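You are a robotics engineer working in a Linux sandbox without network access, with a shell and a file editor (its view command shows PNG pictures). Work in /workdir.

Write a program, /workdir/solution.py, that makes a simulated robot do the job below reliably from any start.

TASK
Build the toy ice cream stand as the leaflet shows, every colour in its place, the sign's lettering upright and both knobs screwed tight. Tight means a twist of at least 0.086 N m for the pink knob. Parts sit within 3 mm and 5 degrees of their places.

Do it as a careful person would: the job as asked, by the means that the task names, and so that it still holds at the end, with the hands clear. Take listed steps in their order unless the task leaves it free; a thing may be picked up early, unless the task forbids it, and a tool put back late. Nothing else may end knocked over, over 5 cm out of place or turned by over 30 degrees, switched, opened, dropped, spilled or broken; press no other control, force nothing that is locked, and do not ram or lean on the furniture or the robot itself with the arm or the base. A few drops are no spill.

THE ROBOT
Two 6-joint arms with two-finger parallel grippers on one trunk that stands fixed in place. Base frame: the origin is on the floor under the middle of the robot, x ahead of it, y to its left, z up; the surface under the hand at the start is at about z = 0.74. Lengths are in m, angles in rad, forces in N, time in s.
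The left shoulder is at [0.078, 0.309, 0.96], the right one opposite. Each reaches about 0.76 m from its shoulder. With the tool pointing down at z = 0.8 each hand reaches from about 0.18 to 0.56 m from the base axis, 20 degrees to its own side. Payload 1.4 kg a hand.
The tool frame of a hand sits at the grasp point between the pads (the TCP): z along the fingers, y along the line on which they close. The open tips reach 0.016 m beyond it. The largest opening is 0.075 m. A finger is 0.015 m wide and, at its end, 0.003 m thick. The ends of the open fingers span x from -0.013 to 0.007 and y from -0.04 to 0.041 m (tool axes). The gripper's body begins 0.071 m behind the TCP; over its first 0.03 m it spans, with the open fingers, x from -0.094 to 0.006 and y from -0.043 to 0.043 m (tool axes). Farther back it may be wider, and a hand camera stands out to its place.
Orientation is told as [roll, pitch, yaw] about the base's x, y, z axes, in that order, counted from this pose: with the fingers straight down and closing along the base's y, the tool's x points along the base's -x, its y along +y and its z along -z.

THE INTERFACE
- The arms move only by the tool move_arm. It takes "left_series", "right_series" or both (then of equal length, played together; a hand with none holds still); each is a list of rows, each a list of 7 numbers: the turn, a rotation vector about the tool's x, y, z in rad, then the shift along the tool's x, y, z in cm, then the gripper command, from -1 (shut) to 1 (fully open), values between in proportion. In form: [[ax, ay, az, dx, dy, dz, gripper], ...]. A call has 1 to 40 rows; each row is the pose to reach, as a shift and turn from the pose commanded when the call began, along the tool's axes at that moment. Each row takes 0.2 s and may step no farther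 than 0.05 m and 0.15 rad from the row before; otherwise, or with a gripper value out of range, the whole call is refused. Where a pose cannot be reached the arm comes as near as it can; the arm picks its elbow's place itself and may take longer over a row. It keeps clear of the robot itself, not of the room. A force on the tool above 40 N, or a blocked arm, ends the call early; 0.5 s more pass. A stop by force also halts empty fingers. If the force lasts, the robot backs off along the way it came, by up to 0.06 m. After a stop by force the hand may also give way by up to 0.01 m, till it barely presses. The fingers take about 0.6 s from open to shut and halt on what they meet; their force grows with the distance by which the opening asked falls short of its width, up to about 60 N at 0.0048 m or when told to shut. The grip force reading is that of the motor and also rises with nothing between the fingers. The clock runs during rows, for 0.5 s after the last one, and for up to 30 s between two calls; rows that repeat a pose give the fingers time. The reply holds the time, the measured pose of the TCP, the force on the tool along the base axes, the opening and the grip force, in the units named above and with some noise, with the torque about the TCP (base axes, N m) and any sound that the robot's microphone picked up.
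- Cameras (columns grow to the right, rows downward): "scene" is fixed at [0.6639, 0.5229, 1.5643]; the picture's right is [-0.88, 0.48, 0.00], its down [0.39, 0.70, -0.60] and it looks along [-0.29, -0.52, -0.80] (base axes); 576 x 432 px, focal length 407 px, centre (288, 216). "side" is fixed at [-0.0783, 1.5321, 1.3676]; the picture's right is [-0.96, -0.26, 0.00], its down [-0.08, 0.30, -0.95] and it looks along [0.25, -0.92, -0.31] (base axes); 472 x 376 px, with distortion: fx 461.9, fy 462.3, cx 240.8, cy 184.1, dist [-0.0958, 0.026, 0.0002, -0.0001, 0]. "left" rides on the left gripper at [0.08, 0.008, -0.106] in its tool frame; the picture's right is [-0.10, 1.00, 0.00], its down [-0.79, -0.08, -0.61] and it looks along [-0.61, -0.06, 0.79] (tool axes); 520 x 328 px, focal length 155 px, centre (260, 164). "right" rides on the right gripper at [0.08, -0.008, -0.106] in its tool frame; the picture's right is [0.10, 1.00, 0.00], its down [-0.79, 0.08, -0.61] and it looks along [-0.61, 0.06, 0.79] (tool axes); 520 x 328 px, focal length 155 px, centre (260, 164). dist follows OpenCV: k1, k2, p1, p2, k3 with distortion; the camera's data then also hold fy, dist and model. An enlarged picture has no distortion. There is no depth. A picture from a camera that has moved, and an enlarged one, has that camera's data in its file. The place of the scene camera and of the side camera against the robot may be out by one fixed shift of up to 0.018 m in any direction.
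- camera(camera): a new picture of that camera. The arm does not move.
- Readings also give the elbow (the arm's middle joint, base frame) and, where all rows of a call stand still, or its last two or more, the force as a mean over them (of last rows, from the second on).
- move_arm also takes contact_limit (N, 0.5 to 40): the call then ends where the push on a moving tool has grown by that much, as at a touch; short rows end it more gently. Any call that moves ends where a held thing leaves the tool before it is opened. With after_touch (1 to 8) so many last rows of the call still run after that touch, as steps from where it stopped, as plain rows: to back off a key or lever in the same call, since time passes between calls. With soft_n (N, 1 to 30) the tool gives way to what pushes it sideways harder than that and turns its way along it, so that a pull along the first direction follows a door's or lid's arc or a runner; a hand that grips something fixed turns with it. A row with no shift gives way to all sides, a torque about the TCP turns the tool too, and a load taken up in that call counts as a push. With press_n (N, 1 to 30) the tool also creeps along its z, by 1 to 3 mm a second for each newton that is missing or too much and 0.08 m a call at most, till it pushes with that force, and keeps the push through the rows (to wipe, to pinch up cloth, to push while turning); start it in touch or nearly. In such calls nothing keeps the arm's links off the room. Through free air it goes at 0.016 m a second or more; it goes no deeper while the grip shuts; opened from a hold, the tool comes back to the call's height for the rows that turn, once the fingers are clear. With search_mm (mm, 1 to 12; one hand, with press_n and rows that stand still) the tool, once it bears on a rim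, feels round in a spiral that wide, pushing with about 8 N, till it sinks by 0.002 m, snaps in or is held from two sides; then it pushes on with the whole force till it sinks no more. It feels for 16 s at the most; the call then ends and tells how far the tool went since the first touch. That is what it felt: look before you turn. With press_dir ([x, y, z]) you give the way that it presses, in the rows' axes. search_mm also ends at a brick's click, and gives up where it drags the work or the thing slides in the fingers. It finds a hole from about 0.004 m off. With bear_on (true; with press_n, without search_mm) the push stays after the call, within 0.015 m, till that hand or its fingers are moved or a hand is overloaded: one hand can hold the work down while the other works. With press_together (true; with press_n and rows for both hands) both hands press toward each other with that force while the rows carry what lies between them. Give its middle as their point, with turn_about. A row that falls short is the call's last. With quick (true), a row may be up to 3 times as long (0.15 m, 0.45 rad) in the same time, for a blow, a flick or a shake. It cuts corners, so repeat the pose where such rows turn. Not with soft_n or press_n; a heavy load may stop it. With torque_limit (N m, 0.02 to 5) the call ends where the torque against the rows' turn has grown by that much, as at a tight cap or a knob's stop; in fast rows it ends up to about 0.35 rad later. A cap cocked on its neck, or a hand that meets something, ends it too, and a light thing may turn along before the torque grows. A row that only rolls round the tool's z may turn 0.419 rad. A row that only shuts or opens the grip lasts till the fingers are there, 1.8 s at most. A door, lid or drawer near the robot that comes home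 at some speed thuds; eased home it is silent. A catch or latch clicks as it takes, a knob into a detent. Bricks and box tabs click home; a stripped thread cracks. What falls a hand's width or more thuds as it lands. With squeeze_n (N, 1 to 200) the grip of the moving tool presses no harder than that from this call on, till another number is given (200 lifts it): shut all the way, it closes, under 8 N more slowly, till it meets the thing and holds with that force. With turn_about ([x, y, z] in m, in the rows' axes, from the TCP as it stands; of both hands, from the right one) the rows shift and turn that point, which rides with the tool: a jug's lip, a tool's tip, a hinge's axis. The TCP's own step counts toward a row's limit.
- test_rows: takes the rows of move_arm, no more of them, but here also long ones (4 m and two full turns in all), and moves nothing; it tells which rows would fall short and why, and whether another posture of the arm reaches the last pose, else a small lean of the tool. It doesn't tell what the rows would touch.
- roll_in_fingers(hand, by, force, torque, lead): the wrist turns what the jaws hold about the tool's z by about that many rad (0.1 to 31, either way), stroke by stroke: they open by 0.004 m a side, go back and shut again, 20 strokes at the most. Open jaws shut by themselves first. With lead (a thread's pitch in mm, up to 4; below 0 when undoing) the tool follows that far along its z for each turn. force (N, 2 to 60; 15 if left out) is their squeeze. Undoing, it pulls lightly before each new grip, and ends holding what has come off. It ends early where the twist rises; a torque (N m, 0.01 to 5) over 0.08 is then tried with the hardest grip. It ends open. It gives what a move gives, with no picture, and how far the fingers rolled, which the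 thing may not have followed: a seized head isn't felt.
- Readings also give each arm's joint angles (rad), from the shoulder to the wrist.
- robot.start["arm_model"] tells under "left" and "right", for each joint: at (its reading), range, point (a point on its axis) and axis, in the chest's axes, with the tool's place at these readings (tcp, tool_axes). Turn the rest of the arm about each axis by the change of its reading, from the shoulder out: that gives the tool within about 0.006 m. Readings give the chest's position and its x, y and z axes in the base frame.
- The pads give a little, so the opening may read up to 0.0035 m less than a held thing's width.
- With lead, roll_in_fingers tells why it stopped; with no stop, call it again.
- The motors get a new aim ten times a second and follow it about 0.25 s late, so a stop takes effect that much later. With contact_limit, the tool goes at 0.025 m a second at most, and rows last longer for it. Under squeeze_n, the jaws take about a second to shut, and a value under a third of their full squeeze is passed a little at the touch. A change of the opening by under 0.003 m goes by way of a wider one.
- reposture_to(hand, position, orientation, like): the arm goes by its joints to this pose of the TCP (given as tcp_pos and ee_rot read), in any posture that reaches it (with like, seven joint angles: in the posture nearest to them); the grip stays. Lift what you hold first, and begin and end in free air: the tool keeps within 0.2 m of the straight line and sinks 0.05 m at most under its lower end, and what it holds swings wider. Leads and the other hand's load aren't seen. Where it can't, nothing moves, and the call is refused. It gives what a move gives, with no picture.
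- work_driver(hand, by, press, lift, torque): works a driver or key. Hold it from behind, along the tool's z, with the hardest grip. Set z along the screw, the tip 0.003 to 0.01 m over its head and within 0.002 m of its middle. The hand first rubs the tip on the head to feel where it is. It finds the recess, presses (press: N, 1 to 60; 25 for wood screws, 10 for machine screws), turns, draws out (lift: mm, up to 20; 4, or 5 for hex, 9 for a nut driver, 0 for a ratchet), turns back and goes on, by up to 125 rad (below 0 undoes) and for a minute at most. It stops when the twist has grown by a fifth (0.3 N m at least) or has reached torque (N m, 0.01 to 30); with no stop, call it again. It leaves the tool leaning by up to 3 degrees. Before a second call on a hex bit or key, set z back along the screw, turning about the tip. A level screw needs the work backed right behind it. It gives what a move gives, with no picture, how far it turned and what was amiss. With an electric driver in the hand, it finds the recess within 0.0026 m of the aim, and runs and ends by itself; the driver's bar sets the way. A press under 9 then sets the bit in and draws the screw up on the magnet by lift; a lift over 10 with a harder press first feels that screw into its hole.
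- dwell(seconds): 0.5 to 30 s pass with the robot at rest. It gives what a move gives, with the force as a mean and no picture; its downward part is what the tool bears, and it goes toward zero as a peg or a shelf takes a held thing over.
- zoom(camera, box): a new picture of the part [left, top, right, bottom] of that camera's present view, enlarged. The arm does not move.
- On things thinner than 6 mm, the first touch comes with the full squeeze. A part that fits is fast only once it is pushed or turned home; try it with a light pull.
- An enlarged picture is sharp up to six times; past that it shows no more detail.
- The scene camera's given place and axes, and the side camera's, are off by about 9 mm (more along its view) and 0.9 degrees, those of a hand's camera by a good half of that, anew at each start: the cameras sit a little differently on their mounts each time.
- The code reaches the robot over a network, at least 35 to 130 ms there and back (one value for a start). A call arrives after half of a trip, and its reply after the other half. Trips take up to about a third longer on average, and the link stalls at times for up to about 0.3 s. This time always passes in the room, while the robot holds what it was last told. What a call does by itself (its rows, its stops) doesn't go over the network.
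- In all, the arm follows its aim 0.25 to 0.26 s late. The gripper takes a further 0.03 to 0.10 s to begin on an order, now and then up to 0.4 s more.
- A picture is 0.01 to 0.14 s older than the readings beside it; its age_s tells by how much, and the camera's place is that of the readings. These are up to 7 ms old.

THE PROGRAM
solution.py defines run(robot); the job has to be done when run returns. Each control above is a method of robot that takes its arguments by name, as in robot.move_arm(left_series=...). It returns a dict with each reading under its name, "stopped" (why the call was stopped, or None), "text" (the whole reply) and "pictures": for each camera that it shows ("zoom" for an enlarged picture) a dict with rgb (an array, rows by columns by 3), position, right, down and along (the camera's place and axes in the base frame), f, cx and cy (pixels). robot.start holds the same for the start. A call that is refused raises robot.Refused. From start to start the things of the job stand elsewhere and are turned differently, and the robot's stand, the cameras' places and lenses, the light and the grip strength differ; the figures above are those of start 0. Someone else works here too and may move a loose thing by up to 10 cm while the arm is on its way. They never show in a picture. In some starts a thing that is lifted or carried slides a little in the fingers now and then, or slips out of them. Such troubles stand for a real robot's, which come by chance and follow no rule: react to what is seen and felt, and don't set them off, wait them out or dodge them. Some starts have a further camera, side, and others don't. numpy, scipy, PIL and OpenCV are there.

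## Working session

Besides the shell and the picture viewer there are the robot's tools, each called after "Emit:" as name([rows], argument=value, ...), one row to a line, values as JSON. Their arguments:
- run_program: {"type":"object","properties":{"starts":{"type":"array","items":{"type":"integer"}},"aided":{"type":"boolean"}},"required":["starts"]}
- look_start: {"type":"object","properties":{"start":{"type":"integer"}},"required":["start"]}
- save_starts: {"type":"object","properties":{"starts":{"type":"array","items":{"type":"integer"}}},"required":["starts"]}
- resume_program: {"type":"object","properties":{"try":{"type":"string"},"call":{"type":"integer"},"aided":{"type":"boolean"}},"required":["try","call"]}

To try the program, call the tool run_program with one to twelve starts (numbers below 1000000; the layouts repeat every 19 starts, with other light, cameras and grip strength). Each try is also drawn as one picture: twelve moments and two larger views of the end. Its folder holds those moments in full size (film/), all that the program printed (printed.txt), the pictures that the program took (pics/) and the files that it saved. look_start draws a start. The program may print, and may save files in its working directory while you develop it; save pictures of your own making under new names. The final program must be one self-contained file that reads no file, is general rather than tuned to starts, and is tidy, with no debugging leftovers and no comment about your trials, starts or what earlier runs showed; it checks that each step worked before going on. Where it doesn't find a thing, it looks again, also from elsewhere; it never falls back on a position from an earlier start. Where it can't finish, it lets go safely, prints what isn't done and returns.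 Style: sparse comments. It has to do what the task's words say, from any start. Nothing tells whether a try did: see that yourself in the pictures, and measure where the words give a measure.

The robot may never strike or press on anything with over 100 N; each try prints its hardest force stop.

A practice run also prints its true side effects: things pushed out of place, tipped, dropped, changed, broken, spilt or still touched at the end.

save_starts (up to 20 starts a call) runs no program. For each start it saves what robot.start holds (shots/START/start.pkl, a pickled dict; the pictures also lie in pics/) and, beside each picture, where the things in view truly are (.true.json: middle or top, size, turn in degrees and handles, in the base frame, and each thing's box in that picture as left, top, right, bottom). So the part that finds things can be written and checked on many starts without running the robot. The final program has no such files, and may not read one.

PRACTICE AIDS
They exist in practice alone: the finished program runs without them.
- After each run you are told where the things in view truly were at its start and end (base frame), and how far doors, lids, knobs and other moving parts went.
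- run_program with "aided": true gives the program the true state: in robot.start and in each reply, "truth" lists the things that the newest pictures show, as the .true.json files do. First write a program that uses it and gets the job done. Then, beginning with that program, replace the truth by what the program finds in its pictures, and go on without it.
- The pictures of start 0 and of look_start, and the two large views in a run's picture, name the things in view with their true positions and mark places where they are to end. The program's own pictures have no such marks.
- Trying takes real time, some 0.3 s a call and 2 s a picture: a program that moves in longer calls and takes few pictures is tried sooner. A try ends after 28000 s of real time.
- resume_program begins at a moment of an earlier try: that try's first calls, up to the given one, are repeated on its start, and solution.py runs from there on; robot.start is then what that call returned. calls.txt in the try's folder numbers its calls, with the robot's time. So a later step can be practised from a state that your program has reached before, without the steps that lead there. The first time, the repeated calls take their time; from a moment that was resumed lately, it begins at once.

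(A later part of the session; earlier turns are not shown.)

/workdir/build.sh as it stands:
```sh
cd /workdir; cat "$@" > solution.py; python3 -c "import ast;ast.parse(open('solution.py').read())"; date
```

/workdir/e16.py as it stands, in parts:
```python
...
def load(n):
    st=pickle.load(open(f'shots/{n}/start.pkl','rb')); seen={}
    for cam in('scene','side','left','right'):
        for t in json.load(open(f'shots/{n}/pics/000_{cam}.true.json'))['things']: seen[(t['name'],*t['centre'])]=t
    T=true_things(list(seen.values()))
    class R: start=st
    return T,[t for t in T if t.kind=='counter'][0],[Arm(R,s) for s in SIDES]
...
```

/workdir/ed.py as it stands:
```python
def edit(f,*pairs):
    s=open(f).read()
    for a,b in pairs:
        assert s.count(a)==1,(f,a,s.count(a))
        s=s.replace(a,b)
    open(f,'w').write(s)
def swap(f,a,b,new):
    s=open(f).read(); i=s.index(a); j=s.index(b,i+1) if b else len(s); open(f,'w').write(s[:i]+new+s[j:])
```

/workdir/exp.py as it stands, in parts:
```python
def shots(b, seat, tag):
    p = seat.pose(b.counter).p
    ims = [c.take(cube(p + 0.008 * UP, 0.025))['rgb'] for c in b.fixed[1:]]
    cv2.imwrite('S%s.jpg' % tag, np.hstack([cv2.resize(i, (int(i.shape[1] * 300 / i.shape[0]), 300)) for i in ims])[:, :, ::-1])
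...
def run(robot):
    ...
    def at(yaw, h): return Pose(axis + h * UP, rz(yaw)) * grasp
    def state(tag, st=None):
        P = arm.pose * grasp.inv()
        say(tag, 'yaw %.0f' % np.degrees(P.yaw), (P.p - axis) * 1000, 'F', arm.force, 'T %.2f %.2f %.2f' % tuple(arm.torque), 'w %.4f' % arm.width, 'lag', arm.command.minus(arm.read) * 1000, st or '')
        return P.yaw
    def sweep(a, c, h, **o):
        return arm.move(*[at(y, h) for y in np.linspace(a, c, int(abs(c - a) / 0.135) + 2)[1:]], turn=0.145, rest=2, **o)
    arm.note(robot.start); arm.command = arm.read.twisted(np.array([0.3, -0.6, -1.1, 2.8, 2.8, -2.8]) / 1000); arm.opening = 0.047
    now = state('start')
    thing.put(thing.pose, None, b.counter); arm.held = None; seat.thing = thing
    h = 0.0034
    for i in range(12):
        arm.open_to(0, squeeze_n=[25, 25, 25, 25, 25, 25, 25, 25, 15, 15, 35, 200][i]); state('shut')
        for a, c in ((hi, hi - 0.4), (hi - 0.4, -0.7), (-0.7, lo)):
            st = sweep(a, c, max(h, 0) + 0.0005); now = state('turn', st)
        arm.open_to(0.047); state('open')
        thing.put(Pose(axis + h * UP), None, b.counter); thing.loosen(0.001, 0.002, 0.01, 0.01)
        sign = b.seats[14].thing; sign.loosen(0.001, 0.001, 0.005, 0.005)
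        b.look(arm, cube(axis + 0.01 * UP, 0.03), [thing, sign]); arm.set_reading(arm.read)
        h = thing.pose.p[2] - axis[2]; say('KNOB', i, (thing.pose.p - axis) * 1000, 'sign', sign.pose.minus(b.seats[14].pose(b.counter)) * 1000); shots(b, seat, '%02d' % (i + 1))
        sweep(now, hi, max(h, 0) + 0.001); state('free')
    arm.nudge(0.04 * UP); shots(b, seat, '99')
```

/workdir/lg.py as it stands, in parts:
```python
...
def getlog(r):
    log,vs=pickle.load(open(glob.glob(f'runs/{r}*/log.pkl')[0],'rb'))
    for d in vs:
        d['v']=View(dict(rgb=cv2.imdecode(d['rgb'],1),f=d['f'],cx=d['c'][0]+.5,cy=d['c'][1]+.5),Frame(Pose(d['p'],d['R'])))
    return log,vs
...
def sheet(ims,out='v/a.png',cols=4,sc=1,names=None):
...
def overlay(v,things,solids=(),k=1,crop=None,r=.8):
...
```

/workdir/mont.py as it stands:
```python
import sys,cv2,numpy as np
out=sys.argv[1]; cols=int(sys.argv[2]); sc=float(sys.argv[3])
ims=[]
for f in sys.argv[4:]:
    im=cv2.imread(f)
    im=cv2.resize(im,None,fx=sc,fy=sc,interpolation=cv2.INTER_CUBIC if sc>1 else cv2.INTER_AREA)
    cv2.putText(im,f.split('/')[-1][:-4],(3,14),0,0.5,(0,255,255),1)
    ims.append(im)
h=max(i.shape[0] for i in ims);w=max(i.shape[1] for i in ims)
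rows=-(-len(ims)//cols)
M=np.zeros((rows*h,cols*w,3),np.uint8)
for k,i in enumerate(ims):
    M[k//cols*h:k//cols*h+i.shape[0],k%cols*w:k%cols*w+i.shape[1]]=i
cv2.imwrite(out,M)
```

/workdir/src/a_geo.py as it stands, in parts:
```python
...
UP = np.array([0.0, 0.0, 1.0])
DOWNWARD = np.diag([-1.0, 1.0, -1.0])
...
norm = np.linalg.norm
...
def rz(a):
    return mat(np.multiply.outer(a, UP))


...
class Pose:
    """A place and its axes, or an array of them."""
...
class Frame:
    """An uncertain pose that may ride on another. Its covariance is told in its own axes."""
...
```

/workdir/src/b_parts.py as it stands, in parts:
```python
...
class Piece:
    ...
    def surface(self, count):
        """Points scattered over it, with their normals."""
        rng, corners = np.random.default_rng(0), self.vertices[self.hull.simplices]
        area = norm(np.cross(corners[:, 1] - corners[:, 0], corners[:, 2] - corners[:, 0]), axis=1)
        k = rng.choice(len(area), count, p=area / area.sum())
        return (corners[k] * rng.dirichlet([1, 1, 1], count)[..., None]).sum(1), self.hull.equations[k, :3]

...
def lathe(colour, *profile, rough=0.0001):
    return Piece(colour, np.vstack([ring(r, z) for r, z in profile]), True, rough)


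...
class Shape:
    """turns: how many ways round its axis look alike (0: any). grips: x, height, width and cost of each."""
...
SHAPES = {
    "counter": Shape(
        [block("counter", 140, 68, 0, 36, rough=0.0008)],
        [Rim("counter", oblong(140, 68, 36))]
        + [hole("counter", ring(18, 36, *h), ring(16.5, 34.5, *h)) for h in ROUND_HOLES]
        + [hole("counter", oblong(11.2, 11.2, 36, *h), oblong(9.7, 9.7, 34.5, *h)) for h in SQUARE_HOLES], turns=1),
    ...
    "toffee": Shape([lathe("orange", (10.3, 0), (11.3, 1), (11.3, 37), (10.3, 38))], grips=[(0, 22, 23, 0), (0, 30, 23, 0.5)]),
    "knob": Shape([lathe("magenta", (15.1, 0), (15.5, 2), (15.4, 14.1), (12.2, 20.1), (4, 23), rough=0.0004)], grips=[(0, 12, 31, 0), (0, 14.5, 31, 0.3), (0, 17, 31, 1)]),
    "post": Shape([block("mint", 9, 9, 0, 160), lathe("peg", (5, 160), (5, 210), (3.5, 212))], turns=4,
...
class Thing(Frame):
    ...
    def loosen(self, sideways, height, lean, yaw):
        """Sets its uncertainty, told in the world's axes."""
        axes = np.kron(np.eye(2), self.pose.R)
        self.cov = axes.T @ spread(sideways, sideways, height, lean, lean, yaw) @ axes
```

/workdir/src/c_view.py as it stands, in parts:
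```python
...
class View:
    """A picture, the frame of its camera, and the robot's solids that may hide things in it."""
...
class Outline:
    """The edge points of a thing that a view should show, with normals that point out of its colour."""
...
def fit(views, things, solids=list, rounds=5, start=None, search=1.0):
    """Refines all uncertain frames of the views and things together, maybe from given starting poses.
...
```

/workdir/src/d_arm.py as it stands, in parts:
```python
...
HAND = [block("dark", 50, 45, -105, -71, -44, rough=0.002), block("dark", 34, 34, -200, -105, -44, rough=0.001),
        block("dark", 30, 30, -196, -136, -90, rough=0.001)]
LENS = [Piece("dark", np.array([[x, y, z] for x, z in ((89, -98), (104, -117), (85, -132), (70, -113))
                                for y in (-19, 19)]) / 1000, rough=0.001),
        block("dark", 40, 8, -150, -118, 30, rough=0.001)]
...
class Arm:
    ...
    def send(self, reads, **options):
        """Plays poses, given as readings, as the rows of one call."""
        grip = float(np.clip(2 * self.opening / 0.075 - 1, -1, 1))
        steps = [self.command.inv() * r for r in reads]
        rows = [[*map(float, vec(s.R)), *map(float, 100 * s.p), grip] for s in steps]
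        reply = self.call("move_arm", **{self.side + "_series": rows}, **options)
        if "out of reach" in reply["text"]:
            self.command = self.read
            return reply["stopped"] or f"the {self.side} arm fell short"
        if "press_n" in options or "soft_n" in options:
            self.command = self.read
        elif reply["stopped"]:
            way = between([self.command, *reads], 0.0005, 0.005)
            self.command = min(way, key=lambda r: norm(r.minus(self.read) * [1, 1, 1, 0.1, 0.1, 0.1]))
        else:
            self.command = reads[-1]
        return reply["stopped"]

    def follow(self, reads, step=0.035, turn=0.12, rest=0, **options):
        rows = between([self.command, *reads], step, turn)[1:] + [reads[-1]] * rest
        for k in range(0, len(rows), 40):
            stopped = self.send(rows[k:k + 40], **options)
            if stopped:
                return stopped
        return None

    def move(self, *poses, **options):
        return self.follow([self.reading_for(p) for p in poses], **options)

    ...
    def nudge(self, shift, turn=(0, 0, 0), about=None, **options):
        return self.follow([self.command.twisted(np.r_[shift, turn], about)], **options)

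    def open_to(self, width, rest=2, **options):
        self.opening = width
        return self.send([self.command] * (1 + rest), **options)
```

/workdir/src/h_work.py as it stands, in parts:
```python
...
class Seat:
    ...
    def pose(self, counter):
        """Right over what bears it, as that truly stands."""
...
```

View /workdir/v/a.png

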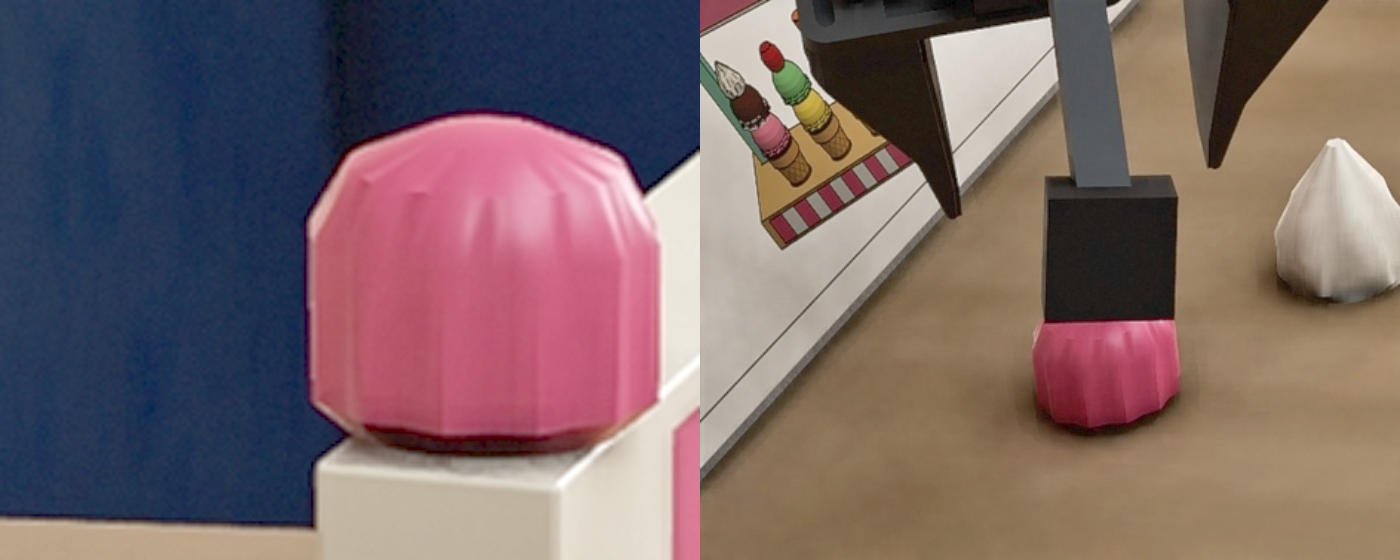

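```bash
cd /workdir && cat > e22.py <<'E'
from lg import *
ims=[]
for r,ns in (('016_start7',(136,137,138,140)),):
    log,vs=getlog(r)
    for d in vs:
        if d['n'] in ns:
            v=d['v']; v.frame=Frame(Pose(*d['est']))
            ks=[Thing(k,Pose(p,R)) for k,p,R in [x for x in vs if x['n']==140][0]['things'] if k in('knob','swirl')]
            ks=[k for k in ks if k.pose.p[0]>.55]
            print(d['n'],d['cam'],[(k.kind,k.pose.p) for k in ks])
            v.rgb=255*(v.rgb/255)**.6
            ims.append(overlay(v,ks,k=2,crop=500))
sheet(ims,cols=4,sc=0.9)
E
python3 e22.py
```

```text
136 left [('swirl', array([0.577 , 0.0808, 0.7393])), ('knob', array([0.6114, 0.1409, 0.7418]))]
137 scene [('swirl', array([0.577 , 0.0808, 0.7393])), ('knob', array([0.6114, 0.1409, 0.7418]))]
138 side [('swirl', array([0.577 , 0.0808, 0.7393])), ('knob', array([0.6114, 0.1409, 0.7418]))]
140 left [('swirl', array([0.577 , 0.0808, 0.7393])), ('knob', array([0.6114, 0.1409, 0.7418]))]
```

View /workdir/v/a.png

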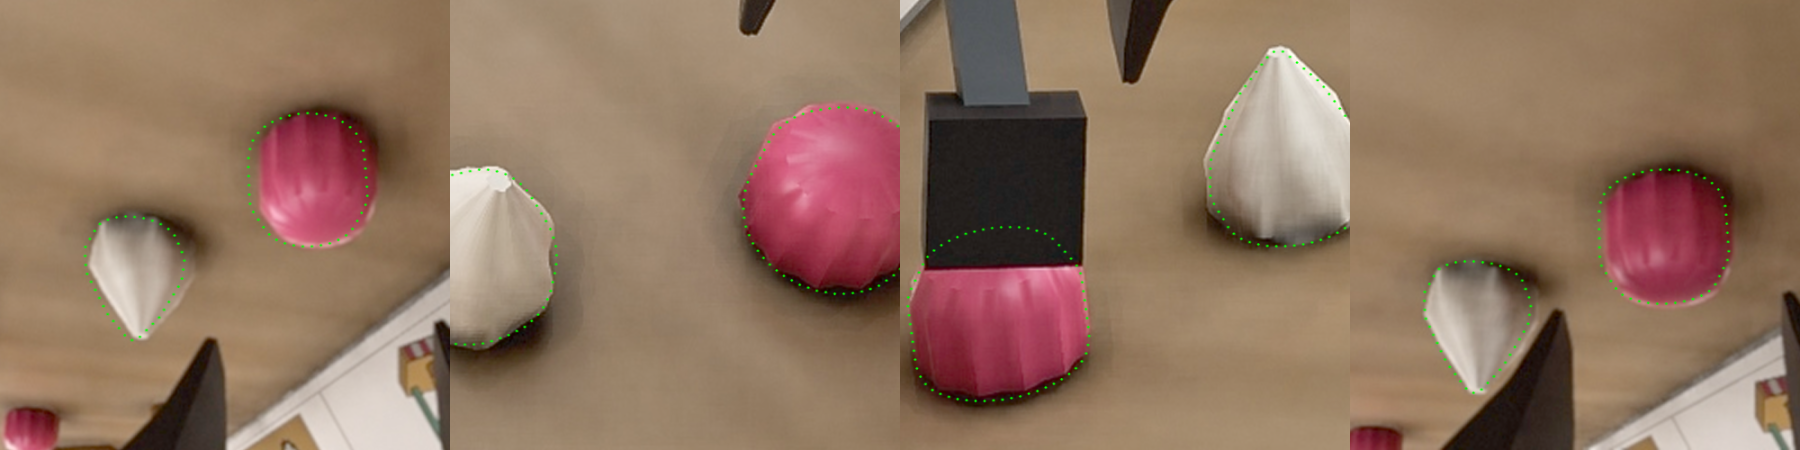

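```bash
cd /workdir && cat > e22.py <<'E'
from lg import *
import glob
log,vs=getlog('019_start7')
d=[d for d in vs if d['cam']=='side'][-1]
f=sorted(glob.glob('runs/019_start7/pics/*.png'))[-1]; j=json.load(open(f[:-3]+'json')); print(j)
pic=dict(rgb=cv2.imread(f)[:,:,::-1],f=j['f'],cx=j['cx'],cy=j['cy'])
v=View(pic,Frame(Pose(*d['est'])))
th={k:Thing(k,Pose(p,R)) for k,p,R in d['things']}
C=th['counter']; sign=Thing('sign',Pose(th['sign'].pose.p*[1,1,0]+[0,0,.918],rz(th['sign'].pose.yaw))); sign.loosen(.002,.002,.002,.005)
print(fit([v],[sign],rounds=6),sign.pose.p)
p=max([sign.pose(np.array([x,0,40])/1000) for x in(-118,118)],key=lambda p:p[1])
ims=[]
for prof in ([(15.1,3),(15.5,5),(15.4,17.1),(12.2,23.1),(4,26)],[(11,0),(15.3,3),(15.3,17.5),(12.2,24),(4,26.5)]):
    SHAPES['knob']=Shape([lathe('magenta',*prof,rough=.0004)])
    k=Thing('knob',Pose(p)); k.loosen(.002,.00001,.0001,.001); fit([v],[k]); print((k.pose.p-p)*1000)
    w=View(dict(pic,rgb=255*(pic['rgb']/255)**.5),v.frame)
    ims.append(overlay(w,[k],k=5,crop=800,r=2)); o=Outline(v,sign)
ims.append(overlay(w,[sign],k=2,r=1))
sheet(ims,cols=3,sc=0.65)
E
python3 e22.py
```

```text
{'position': [0.3048, 0.7332, 1.1422], 'right': [-0.9913, -0.1315, 0.0], 'down': [-0.0508, 0.3827, -0.9225], 'along': [0.1213, -0.9145, -0.386], 'f': 2429.0, 'cx': 458.3, 'cy': 568.5, 'age_s': 0.033}
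{(<lg.View object at 0x7f4bfa013250>, <lg.Thing object at 0x7f4bfa207ed0>): (np.int64(268), np.float64(0.6529850746268657))} [ 0.4548 -0.1057  0.9176]
[-0.4829  1.9404 -0.0002]
[-0.7756  3.2663 -0.0003]
```

View /workdir/v/a.png

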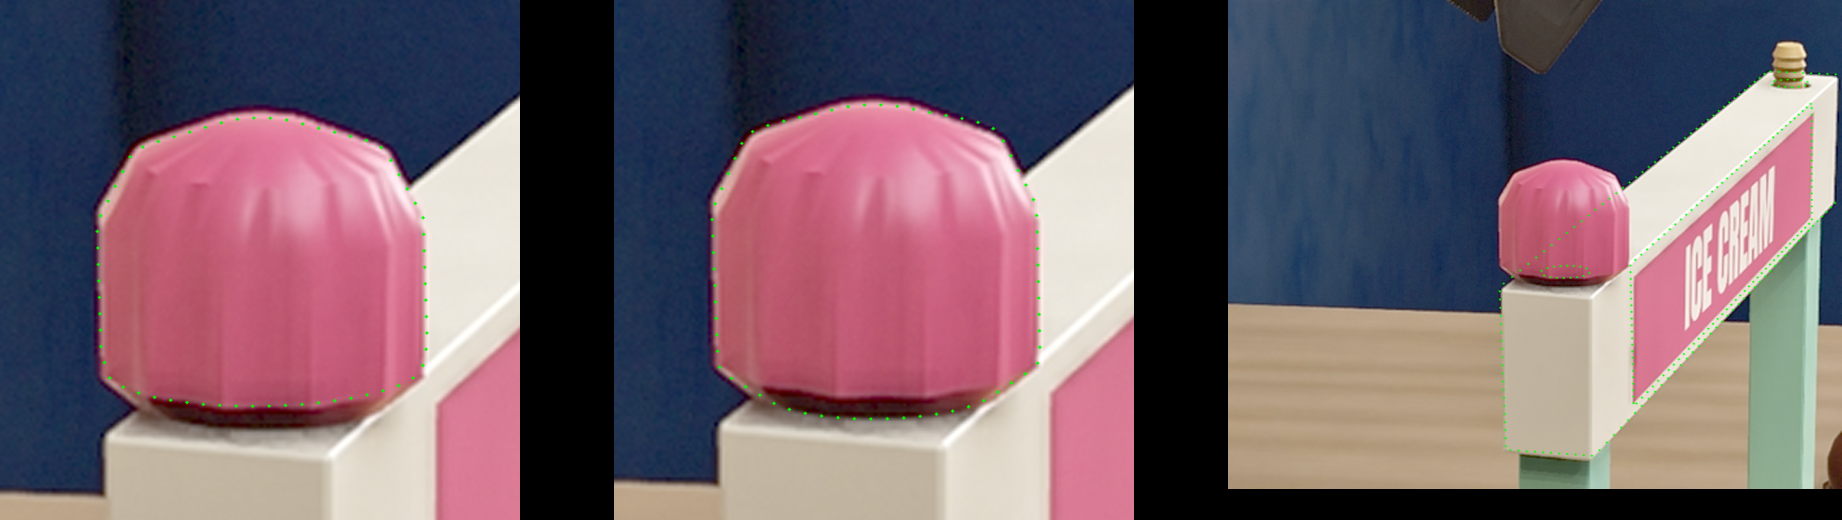

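```bash
cd /workdir && python3 - <<'E'
from ed import edit
edit('src/b_parts.py',('(15.1, 0), (15.5, 2), (15.4, 14.1), (12.2, 20.1), (4, 23), rough=0.0004)], grips=[(0, 12, 31, 0), (0, 14.5, 31, 0.3), (0, 17, 31, 1)]','(12, 0), (15.4, 3), (15.4, 17.5), (12, 23.5), (3.5, 26.3), rough=0.0004)],\n                  grips=[(0, 13, 30.5, 0), (0, 15.5, 30.5, 0.3), (0, 18, 30.5, 1)]'))
E
grep -n "travel\|>>" runs/016_start6/dbg.txt | tail -4 | cut -c1-250
cat > e23.py <<'E'
from lg import *
log,vs=pickle.load(open('runs/016_start6/log.pkl','rb'))
for name,k,r in log[-3:]:
    if name=='move_arm':
        print(len(list(k.values())[0])); print('\n'.join(l for l in r['text'].split('\n') if 'tcp' in l or 'rot' in l or 'angles' in l or 'elbow' in l or 'reach' in l))
E
python3 e23.py; ls runs/016_start6/film
```

```text
86:[109 137] travel left [array([0.189, 0.171, 0.944]), array([ 0.283, -0.047,  0.819])]
87:[110 139]    >> move_arm left hand out of reach, approached as far as the arm can: row 7 (row 7: the arm would meet the robot's body; short by 0.009 m and 0.035 rad)
99:    self.travel(arm, (thing.pose * grasp).shifted(0.05 * out))
101:  File "solution.py", line 1080, in travel
17
left_tcp_pos: [0.2496, 0.4479, 0.9973]
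left_ee_rot: [0.03, -0.103, 0.313]
left_joint angles: [-0.611, -0.059, 0.0, 1.801, 1.292, 1.569, -0.297]
left_elbow: [0.0667, 0.3028, 1.223]
right_tcp_pos: [0.2394, -0.3869, 0.9956]
right_ee_rot: [-0.007, -0.019, -0.309]
right_joint angles: [-0.422, -0.129, 0.0, 1.881, 1.368, 1.576, -0.113]
right_elbow: [0.048, -0.292, 1.2227]
18
left_tcp_pos: [0.2123, 0.2594, 0.9577]
left_ee_rot: [-0.03, -0.38, -0.331]
left_joint angles: [0.213, -0.653, 0.0, 2.354, 1.066, 1.497, -0.11]
left_elbow: [-0.0796, 0.3289, 1.1696]
left hand out of reach, approached as far as the arm can: row 7 (row 7: the arm would meet the robot's body; short by 0.009 m and 0.035 rad)
right_tcp_pos: [0.2395, -0.3868, 0.9956]
right_ee_rot: [-0.007, -0.021, -0.309]
right_joint angles: [-0.422, -0.129, 0.0, 1.88, 1.368, 1.576, -0.113]
right_elbow: [0.048, -0.292, 1.2227]
00_0s.png
01_11s.png
02_23s.png
03_29s.png
04_44s.png
05_58s.png
06_78s.png
07_91s.png
08_109s.png
09_115s.png
10_129s.png
11_139s.png
```

View /workdir/runs/016_start6/film.png

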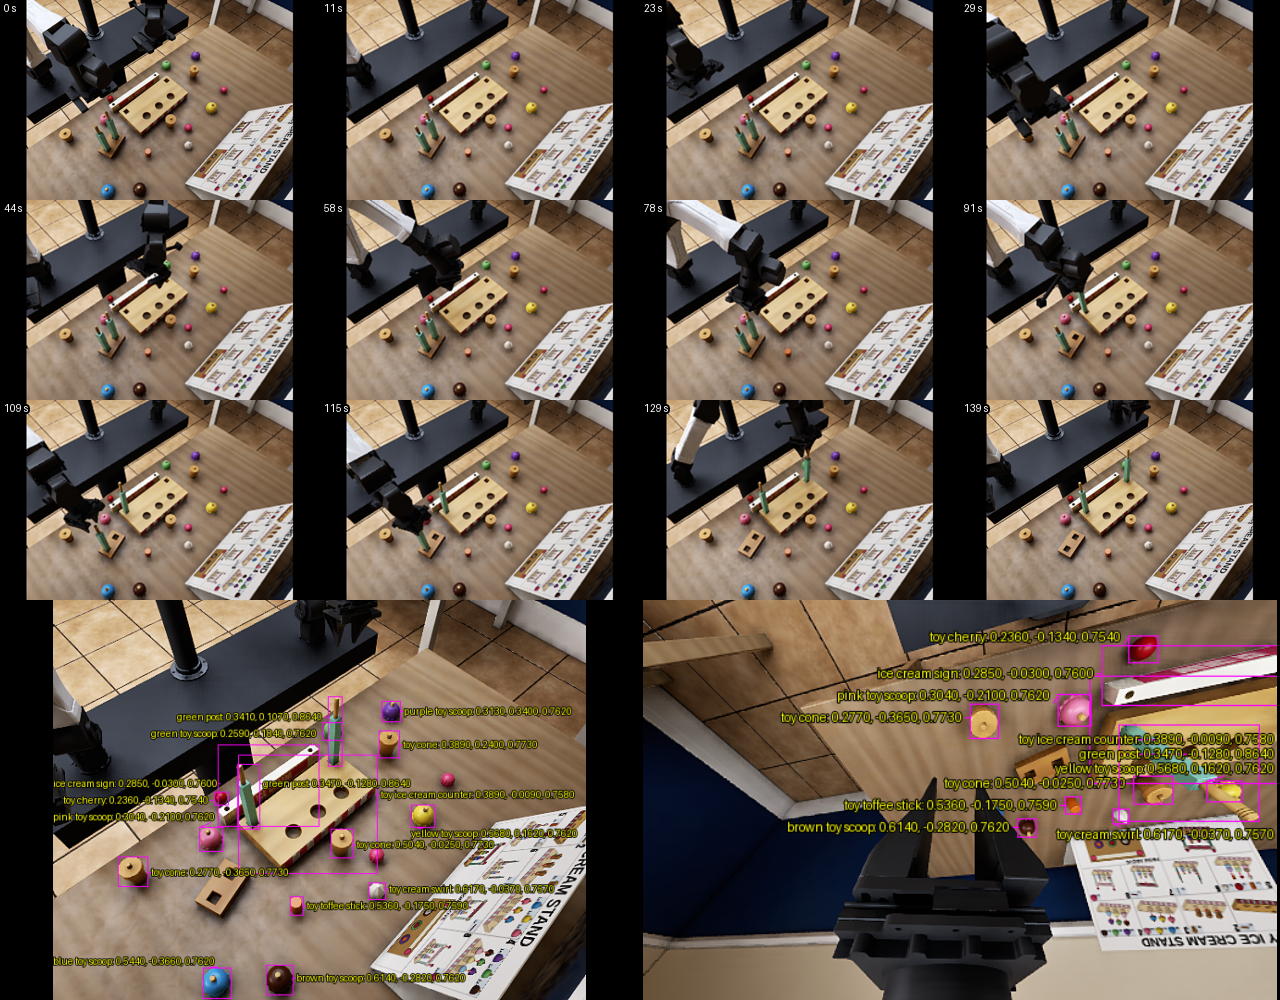

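```bash
cd /workdir && python3 - <<'E'
from ed import edit,swap
swap('src/d_arm.py','        if "out of reach" in reply["text"]:','    def follow(','''        short = "out of reach" in reply["text"]
        self.command = self.read if short or reply["stopped"] else reads[-1]
        return reply["stopped"] or (f"the {self.side} arm fell short" if short else None)

''')
swap('exp.py',"    h = 0.0034",None,'''    h = 0.0034
    def slow(a, c, **o):
        return arm.move(*[at(y, h) for y in np.linspace(a, c, int(abs(c - a) / 0.05) + 2)[1:]], rest=2, **o)
    for i, lim in enumerate((0.15, 0.15, 0.15, 0.2, 0.3, 0.4, 0.6, 1.0)):
        arm.open_to(0, squeeze_n=50 if i < 5 else 200); state('shut')
        st = slow(hi, hi - 1.0, torque_limit=lim); now = state('turn %.2f' % lim, st and st[:20]); shots(b, seat, '%02da' % (i + 1))
        arm.open_to(0.047); state('open'); shots(b, seat, '%02db' % (i + 1))
        arm.move(at(now - 0.2, h), at(hi, h), rest=2); state('free')
    arm.nudge(0.04 * UP); shots(b, seat, '99')
''')
E
bash build.sh src/[a-w]_*.py src/x_dev.py exp.py
```

```text
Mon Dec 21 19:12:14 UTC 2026
```

Emit:
resume_program(try="018_start7", call=247, aided=true)

```text
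start 7: the program ran to its end; ended at 492 s after 50 calls; force stops 0; side effects: none; picture: runs/020_start7/film.png
truly, at the start (base frame, m): toy ice cream counter middle [0.411, -0.085, 0.758], turned -95.0 degrees; toy cone middle [0.284, 0.148, 0.773], turned -29.0 degrees; pink toy scoop middle [0.354, -0.462, 0.762], turned 80.0 degrees; brown toy scoop middle [0.439, -0.461, 0.762], turned -94.0 degrees; toy cream swirl middle [0.572, 0.09, 0.757], turned 120.0 degrees; toy cone middle [0.624, -0.094, 0.773], turned 30.0 degrees; yellow toy scoop middle [0.475, 0.147, 0.762], turned 15.0 degrees; green toy scoop middle [0.385, 0.151, 0.762], turned -56.0 degrees; toy cherry middle [0.265, -0.296, 0.754], turned -7.0 degrees; toy cone middle [0.256, 0.281, 0.773], turned 35.0 degrees; blue toy scoop middle [0.45, -0.298, 0.762], turned -16.0 degrees; purple toy scoop middle [0.352, 0.265, 0.762], turned 145.0 degrees; toy toffee stick middle [0.351, -0.323, 0.759], turned 168.0 degrees; green post middle [0.583, -0.231, 0.851], turned -63.0 degrees; green post middle [0.609, -0.28, 0.851], turned -63.0 degrees; ice cream sign middle [0.255, -0.101, 0.76], turned -92.0 degrees
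truly, at the end (base frame, m): toy ice cream counter middle [0.411, -0.085, 0.758], turned -95.0 degrees; toy cone middle [0.284, 0.148, 0.773], turned -29.0 degrees; pink toy scoop middle [0.354, -0.462, 0.762], turned 80.0 degrees; brown toy scoop middle [0.439, -0.461, 0.762], turned -94.0 degrees; toy cream swirl middle [0.572, 0.09, 0.757], turned 120.0 degrees; toy cone middle [0.624, -0.094, 0.773], turned 30.0 degrees; yellow toy scoop middle [0.475, 0.147, 0.762], turned 15.0 degrees; green toy scoop middle [0.385, 0.151, 0.762], turned -56.0 degrees; toy cherry middle [0.265, -0.296, 0.754], turned -7.0 degrees; toy cone middle [0.256, 0.281, 0.773], turned 35.0 degrees; blue toy scoop middle [0.45, -0.298, 0.762], turned -16.0 degrees; purple toy scoop middle [0.352, 0.265, 0.762], turned 145.0 degrees; toy toffee stick middle [0.351, -0.323, 0.759], turned 168.0 degrees; green post middle [0.467, 0.029, 0.864], turned -97.0 degrees; green post middle [0.445, -0.206, 0.864], turned -95.0 degrees; ice cream sign middle [0.456, -0.089, 0.938], turned -95.0 degrees
```

```bash
cd /workdir && cut -c1-190 runs/020_start7/dbg.txt | sed 's/; the commanded.*//'; cd runs/020_start7; python3 ../../mont.py /workdir/v/a.png 6 0.7 S*.jpg
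```

```text
[0 0] start yaw 28 [1.5 2.  5.3] F [-0.7  1.4 -1.2] T -0.06 0.00 0.04 w 0.0470 lag [ 0.3 -0.6 -1.1  2.8  2.8 -2.8] 
[1 416] shut yaw 28 [1.7 2.3 6. ] F [ 0.7 -1.8  2.6] T 0.07 0.04 -0.01 w 0.0285 lag [ 0.2 -0.8 -1.8  0.4  7.2 -9.8] 
[2 425] turn 0.15 yaw -28 [ 0.5 -2.8  5.5] F [0.4 0.3 0.6] T -0.21 0.03 0.07 w 0.0285 lag [ -1.5   1.1  -2.2  15.4   6.4 -28.7] 
[4 427] open yaw -29 [ 0.2 -2.4  5.2] F [ 1.4 -0.7 -0.5] T -0.02 -0.03 0.04 w 0.0464 lag [ -1.2   0.8  -1.9   6.7   7.  -14. ] 
[6 430] free yaw 29 [-0.2  2.8  4.4] F [-5.2  5.6 -3.1] T -0.05 -0.03 0.01 w 0.0464 lag [ 1.2 -1.3 -0.9  4.  -1.1 -8.6] 
[7 432] shut yaw 29 [-0.4  1.7  4.3] F [ 1.6 -1.2  1.3] T 0.05 0.06 -0.02 w 0.0287 lag [ 1.5 -0.2 -0.9 -0.   1.3 -5.4] 
[8 435]    >> move_arm stopped in row 6 (left hand): the torque grew by the amount asked
[8 435] turn 0.15 yaw 17 [-0.   0.8  4.5] F [-2.   1.9 -1.8] T 0.07 -0.01 0.01 w 0.0287 lag [0. 0. 0. 0. 0. 0.] stopped in row 6 (le
[10 436] open yaw 17 [-0.   0.7  4.5] F [-0.3 -0.4 -1. ] T -0.02 -0.04 0.02 w 0.0466 lag [ 0.2  0.4  0.   0.  -0.   2. ] 
[12 438] free yaw 28 [0.9 1.3 5.1] F [-1.4  0.8 -0.2] T -0.02 0.03 -0.02 w 0.0466 lag [-0.  -0.1 -1.7  3.   0.7  6.8] 
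[13 440] shut yaw 28 [1.8 0.6 4.2] F [ 1.4 -0.1  0.5] T -0.13 0.02 0.00 w 0.0285 lag [-0.8  0.7 -0.8 -0.3  3.4  1.6] 
[14 441]    >> move_arm stopped in row 3 (left hand): the torque grew by the amount asked
[14 441] turn 0.15 yaw 26 [1.  0.4 4.4] F [-1.2  1.7 -0.9] T 0.06 -0.06 0.03 w 0.0285 lag [0. 0. 0. 0. 0. 0.] stopped in row 3 (le
[16 442] open yaw 26 [0.9 0.5 4.8] F [-1.   1.6 -1.3] T 0.00 -0.05 0.01 w 0.0464 lag [ 0.4  0.3 -0.4  0.   0.   0. ] 
[18 444] free yaw 28 [0.3 0.9 5. ] F [-1.5  1.1 -0.6] T -0.06 -0.01 0.04 w 0.0464 lag [ 0.3 -0.1 -1.7  2.7  2.8  5.3] 
[19 446] shut yaw 28 [0.2 0.7 4.8] F [ 1.  -1.8  2.1] T 0.03 0.06 0.00 w 0.0284 lag [ 0.3  0.  -1.4  1.6 -0.1  5.5] 
[20 447]    >> move_arm stopped in row 3 (left hand): the torque grew by the amount asked
[20 447] turn 0.20 yaw 25 [-0.5  0.8  4.7] F [-1.2  1.1 -0.9] T 0.08 -0.01 0.02 w 0.0284 lag [0. 0. 0. 0. 0. 0.] stopped in row 3 (le
[22 449] open yaw 25 [-0.5  0.9  4.7] F [-0.3  0.   0. ] T 0.01 0.00 -0.01 w 0.0461 lag [0.2 0.1 0.  0.  0.  0. ] 
[24 451] free yaw 28 [0.9 0.9 5. ] F [-2.1  2.7 -0.4] T -0.03 -0.01 0.00 w 0.0461 lag [-0.3 -0.2 -1.6  1.1  4.2  1.9] 
[25 452] shut yaw 28 [0.9 0.7 4.5] F [0.  0.4 0.3] T 0.03 0.02 -0.02 w 0.0285 lag [-0.7 -0.4 -1.1 -1.4  0.5  2.8] 
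[26 454]    >> move_arm stopped in row 4 (left hand): the torque grew by the amount asked
[26 454] turn 0.30 yaw 22 [2.  1.  4.6] F [ 1.3 -0.2 -0.2] T 0.04 -0.06 0.06 w 0.0285 lag [0. 0. 0. 0. 0. 0.] stopped in row 4 (le
[28 456] open yaw 22 [1.8 1.  4.2] F [ 0.9 -1.4  0. ] T 0.01 -0.04 0.02 w 0.0466 lag [ 0.5  0.4  0.4 -1.4 -0.6  7.7] 
[30 458] free yaw 27 [-0.   1.3  4.3] F [-1.7  2.  -1.3] T -0.03 0.03 0.00 w 0.0466 lag [ 0.8 -0.2 -0.9  2.3 -3.1 12.7] 
[31 459] shut yaw 27 [0.4 0.8 4.2] F [ 1.6 -2.   2.3] T 0.04 0.08 0.02 w 0.0287 lag [ 0.4  0.3 -0.8  2.1 -1.  13.3] 
[32 462]    >> move_arm stopped in row 6 (left hand): the torque grew by the amount asked
[32 462] turn 0.40 yaw 16 [ 0.3 -0.3  4.3] F [-2.1  2.5 -2.4] T 0.07 -0.07 0.03 w 0.0284 lag [0. 0. 0. 0. 0. 0.] stopped in row 6 (le
[34 463] open yaw 16 [ 0.4 -0.7  4.7] F [-0.4 -0.3  0.2] T 0.01 -0.05 0.02 w 0.0466 lag [-0.1  0.5 -0.4  1.  -0.7  0.6] 
[36 466] free yaw 28 [1.3 1.6 4.9] F [-1.5  2.3 -1.2] T 0.00 0.03 0.00 w 0.0466 lag [-0.3 -0.1 -1.5  0.3 -4.2  8.7] 
[37 467] shut yaw 28 [1.5 1.4 4.9] F [ 1.3 -2.1  2.1] T 0.03 0.09 0.00 w 0.0288 lag [-0.6  0.  -1.5  1.9 -2.2  8.5] 
[38 471]    >> move_arm stopped in row 11 (left hand): the torque grew by the amount asked
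[38 471] turn 0.60 yaw 4 [ 1.6 -0.2  4.8] F [ 0.1 -0.2 -0.4] T 0.14 -0.10 0.07 w 0.0285 lag [0. 0. 0. 0. 0. 0.] stopped in row 11 (l
[40 473] open yaw 4 [ 1.7 -0.2  4.9] F [ 1.  -0.1  0.5] T 0.03 -0.02 0.02 w 0.0474 lag [-0.2  0.  -0.1 -3.8 -0.2  6.8] 
[42 476] free yaw 27 [0.9 0.6 4.8] F [ 4.  -4.3  1. ] T 0.02 0.02 -0.03 w 0.0474 lag [ 0.2  0.9 -1.5  5.8 -1.3 18.8] 
[43 477] shut yaw 27 [0.5 1.1 4.2] F [0.2 0.5 1. ] T 0.10 0.04 0.01 w 0.0287 lag [ 0.6  0.5 -0.8 -1.8 -5.3 19. ] 
[44 486] turn 1.00 yaw -29 [ 5.3 -5.8  4.5] F [ 2.4 -1.2  1.3] T 0.04 -0.03 0.24 w 0.0273 lag [ -6.1   4.   -1.4  17.7  19.  -12.5] 
[46 487] open yaw -30 [ 4.3 -5.7  4.3] F [ 0.8 -1.4  0.1] T -0.04 -0.08 0.07 w 0.0474 lag [-5.1  3.9 -1.2 13.1 18.3  4.3] 
[48 490] free yaw 27 [0.5 0.7 4. ] F [-0.2  0.2 -0.7] T 0.01 -0.01 0.02 w 0.0474 lag [ 0.6  0.8 -0.7  5.1 -1.6 18.2] 
[50 492] real 168 s
```

View /workdir/v/a.png

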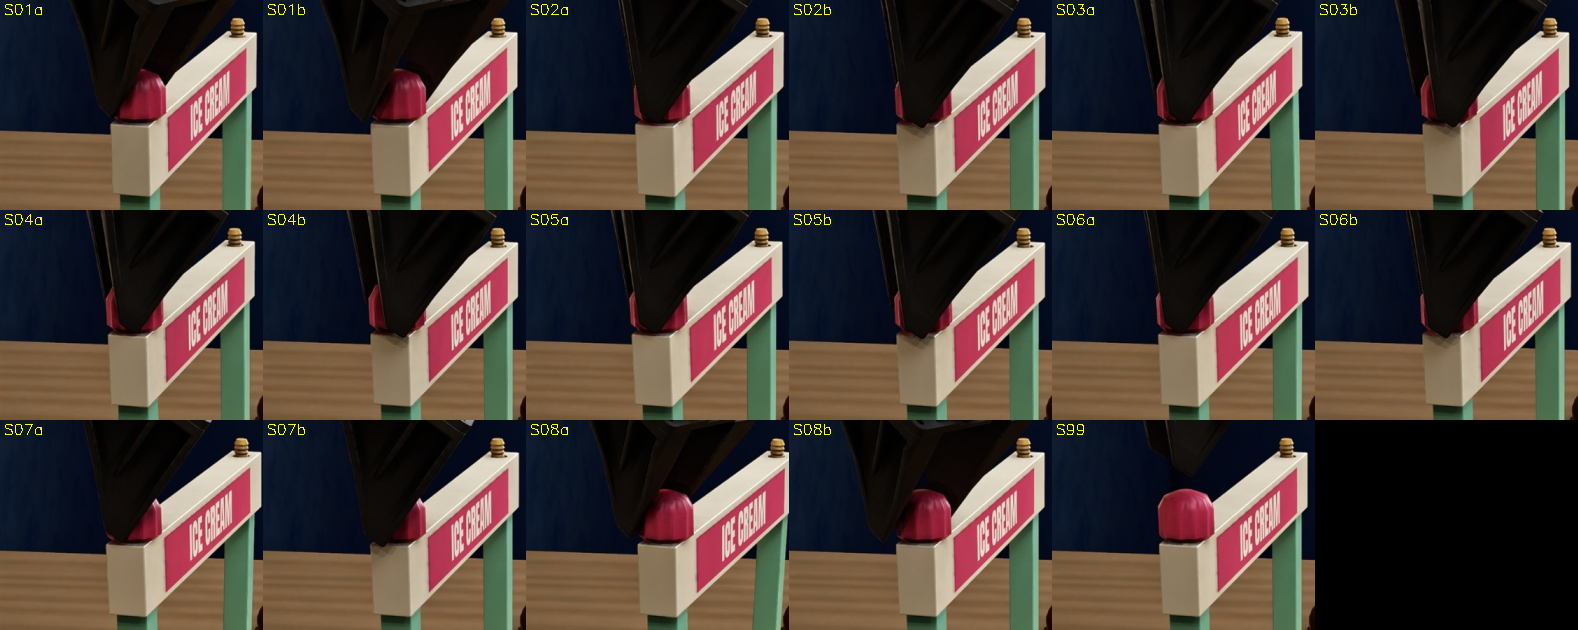

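```bash
cd /workdir && cat > e23.py <<'E'
from lg import *
P=Pose([0.2123, 0.2594, 0.9577],Rotation.from_euler('xyz',[-0.03, -0.38, -0.331]).as_matrix()@DOWNWARD)
for pc in HAND+LENS:
    v=P(np.vstack([pc.vertices,pc.surface(500)[0]])); d=norm(v[:,:2]-[0.06,0.3],axis=1); print(d.min().round(3),v[d.argmin()])
E
python3 e23.py; cat e15.py | head -50
```

```text
0.114 [0.1683 0.2657 1.0508]
0.094 [0.1415 0.2541 1.148 ]
0.141 [0.1881 0.2422 1.1627]
0.018 [0.0756 0.2919 1.0287]
0.037 [0.097  0.2953 1.0712]
exec(open('lg.py').read())
for n in map(int,sys.argv[1:]):
    st=pickle.load(open(f'shots/{n}/start.pkl','rb')); tr=json.load(open(f'shots/{n}/pics/000_scene.true.json'))['things']
    seen={}
    for cam in('scene','side','left','right'):
        for t in json.load(open(f'shots/{n}/pics/000_{cam}.true.json'))['things']: seen[(t['name'],*t['centre'])]=t
    T=true_things(list(seen.values())); C=[t for t in T if t.kind=='counter'][0]
    class R: start=st
    arms=[Arm(R,s) for s in SIDES]; t0=time.time()
    steps=[('cone',h,18,18) for h in ROUND_HOLES]
    for row,z in((('pink','yellow','blue'),74),(('brown','green','purple'),108),(('swirl','cherry','toffee'),142)): steps+=[(k,h,z,11) for k,h in zip(row,ROUND_HOLES)]
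    steps+=[('post',h,18,18) for h in SQUARE_HOLES]+[('sign',(0,44.5),174,56)]+[('knob',h,214,16) for h in SQUARE_HOLES]
    done=[]; out=f'{n}: '
    for kind,h,z,depth in steps:
        seat=C.pose*Pose(np.r_[h,z]/1000); G,w,cost=grasps(kind); sh=SHAPES[kind]; best=(-np.inf,)
        cands=[t for t in T if t.kind==kind and t not in done] or [None]
        flat=Pose(G.p.reshape(-1,3),G.R.reshape(-1,3,3)); step=48//sh.turns if sh.turns else 1
        ok=np.zeros(48,bool); ok[::step]=True
        for a in arms:
            for t in cands:
                sol=[s for x in T if x is not t for s in x.solids()]
                ghost=Thing(kind,seat)
                m2=Space(a,sol+ghost.solids(),w[0]+.012).merit(seat*flat,[0*UP,UP*depth/2000,UP*(depth/1000+.012)]).reshape(48,-1)
                if t is None: m1=np.full(m2.shape,2.5)
                else:
                    P=t.pose*flat; m1=Space(a,sol+t.solids(),min(w[0]+(.012 if kind=="sign" else .02),.075)).merit(P,[0*UP,.03*UP,.06*UP]).reshape(48,-1)
                m1[~ok]=-np.inf; m2[~ok]=-np.inf
                tot=m1.max(0)+m2.max(0)-cost if kind!='sign' else (m1+np.maximum(m2,np.roll(m2,24,0))).max(0)-cost
                k=tot.argmax()
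                if tot[k]>best[0]: best=(tot[k],a.side[0],k,t,m1.max(0)[k],m2.max(0)[k])
        if len(best)==1: out+=f' {kind[:3]}:NONE'; t=cands[0]
        else: out+=' %s:%s%d%s(%.1f)'%(kind[:3],best[1],best[2]%16*5,'/g%d'%(best[2]//16) if best[2]>15 else '',best[0]); t=best[3]
        if t is None: t=Thing(kind,seat); T.append(t)
        t.local=seat; done.append(t)
    print(out,'%.0fs'%(time.time()-t0),flush=True)
```

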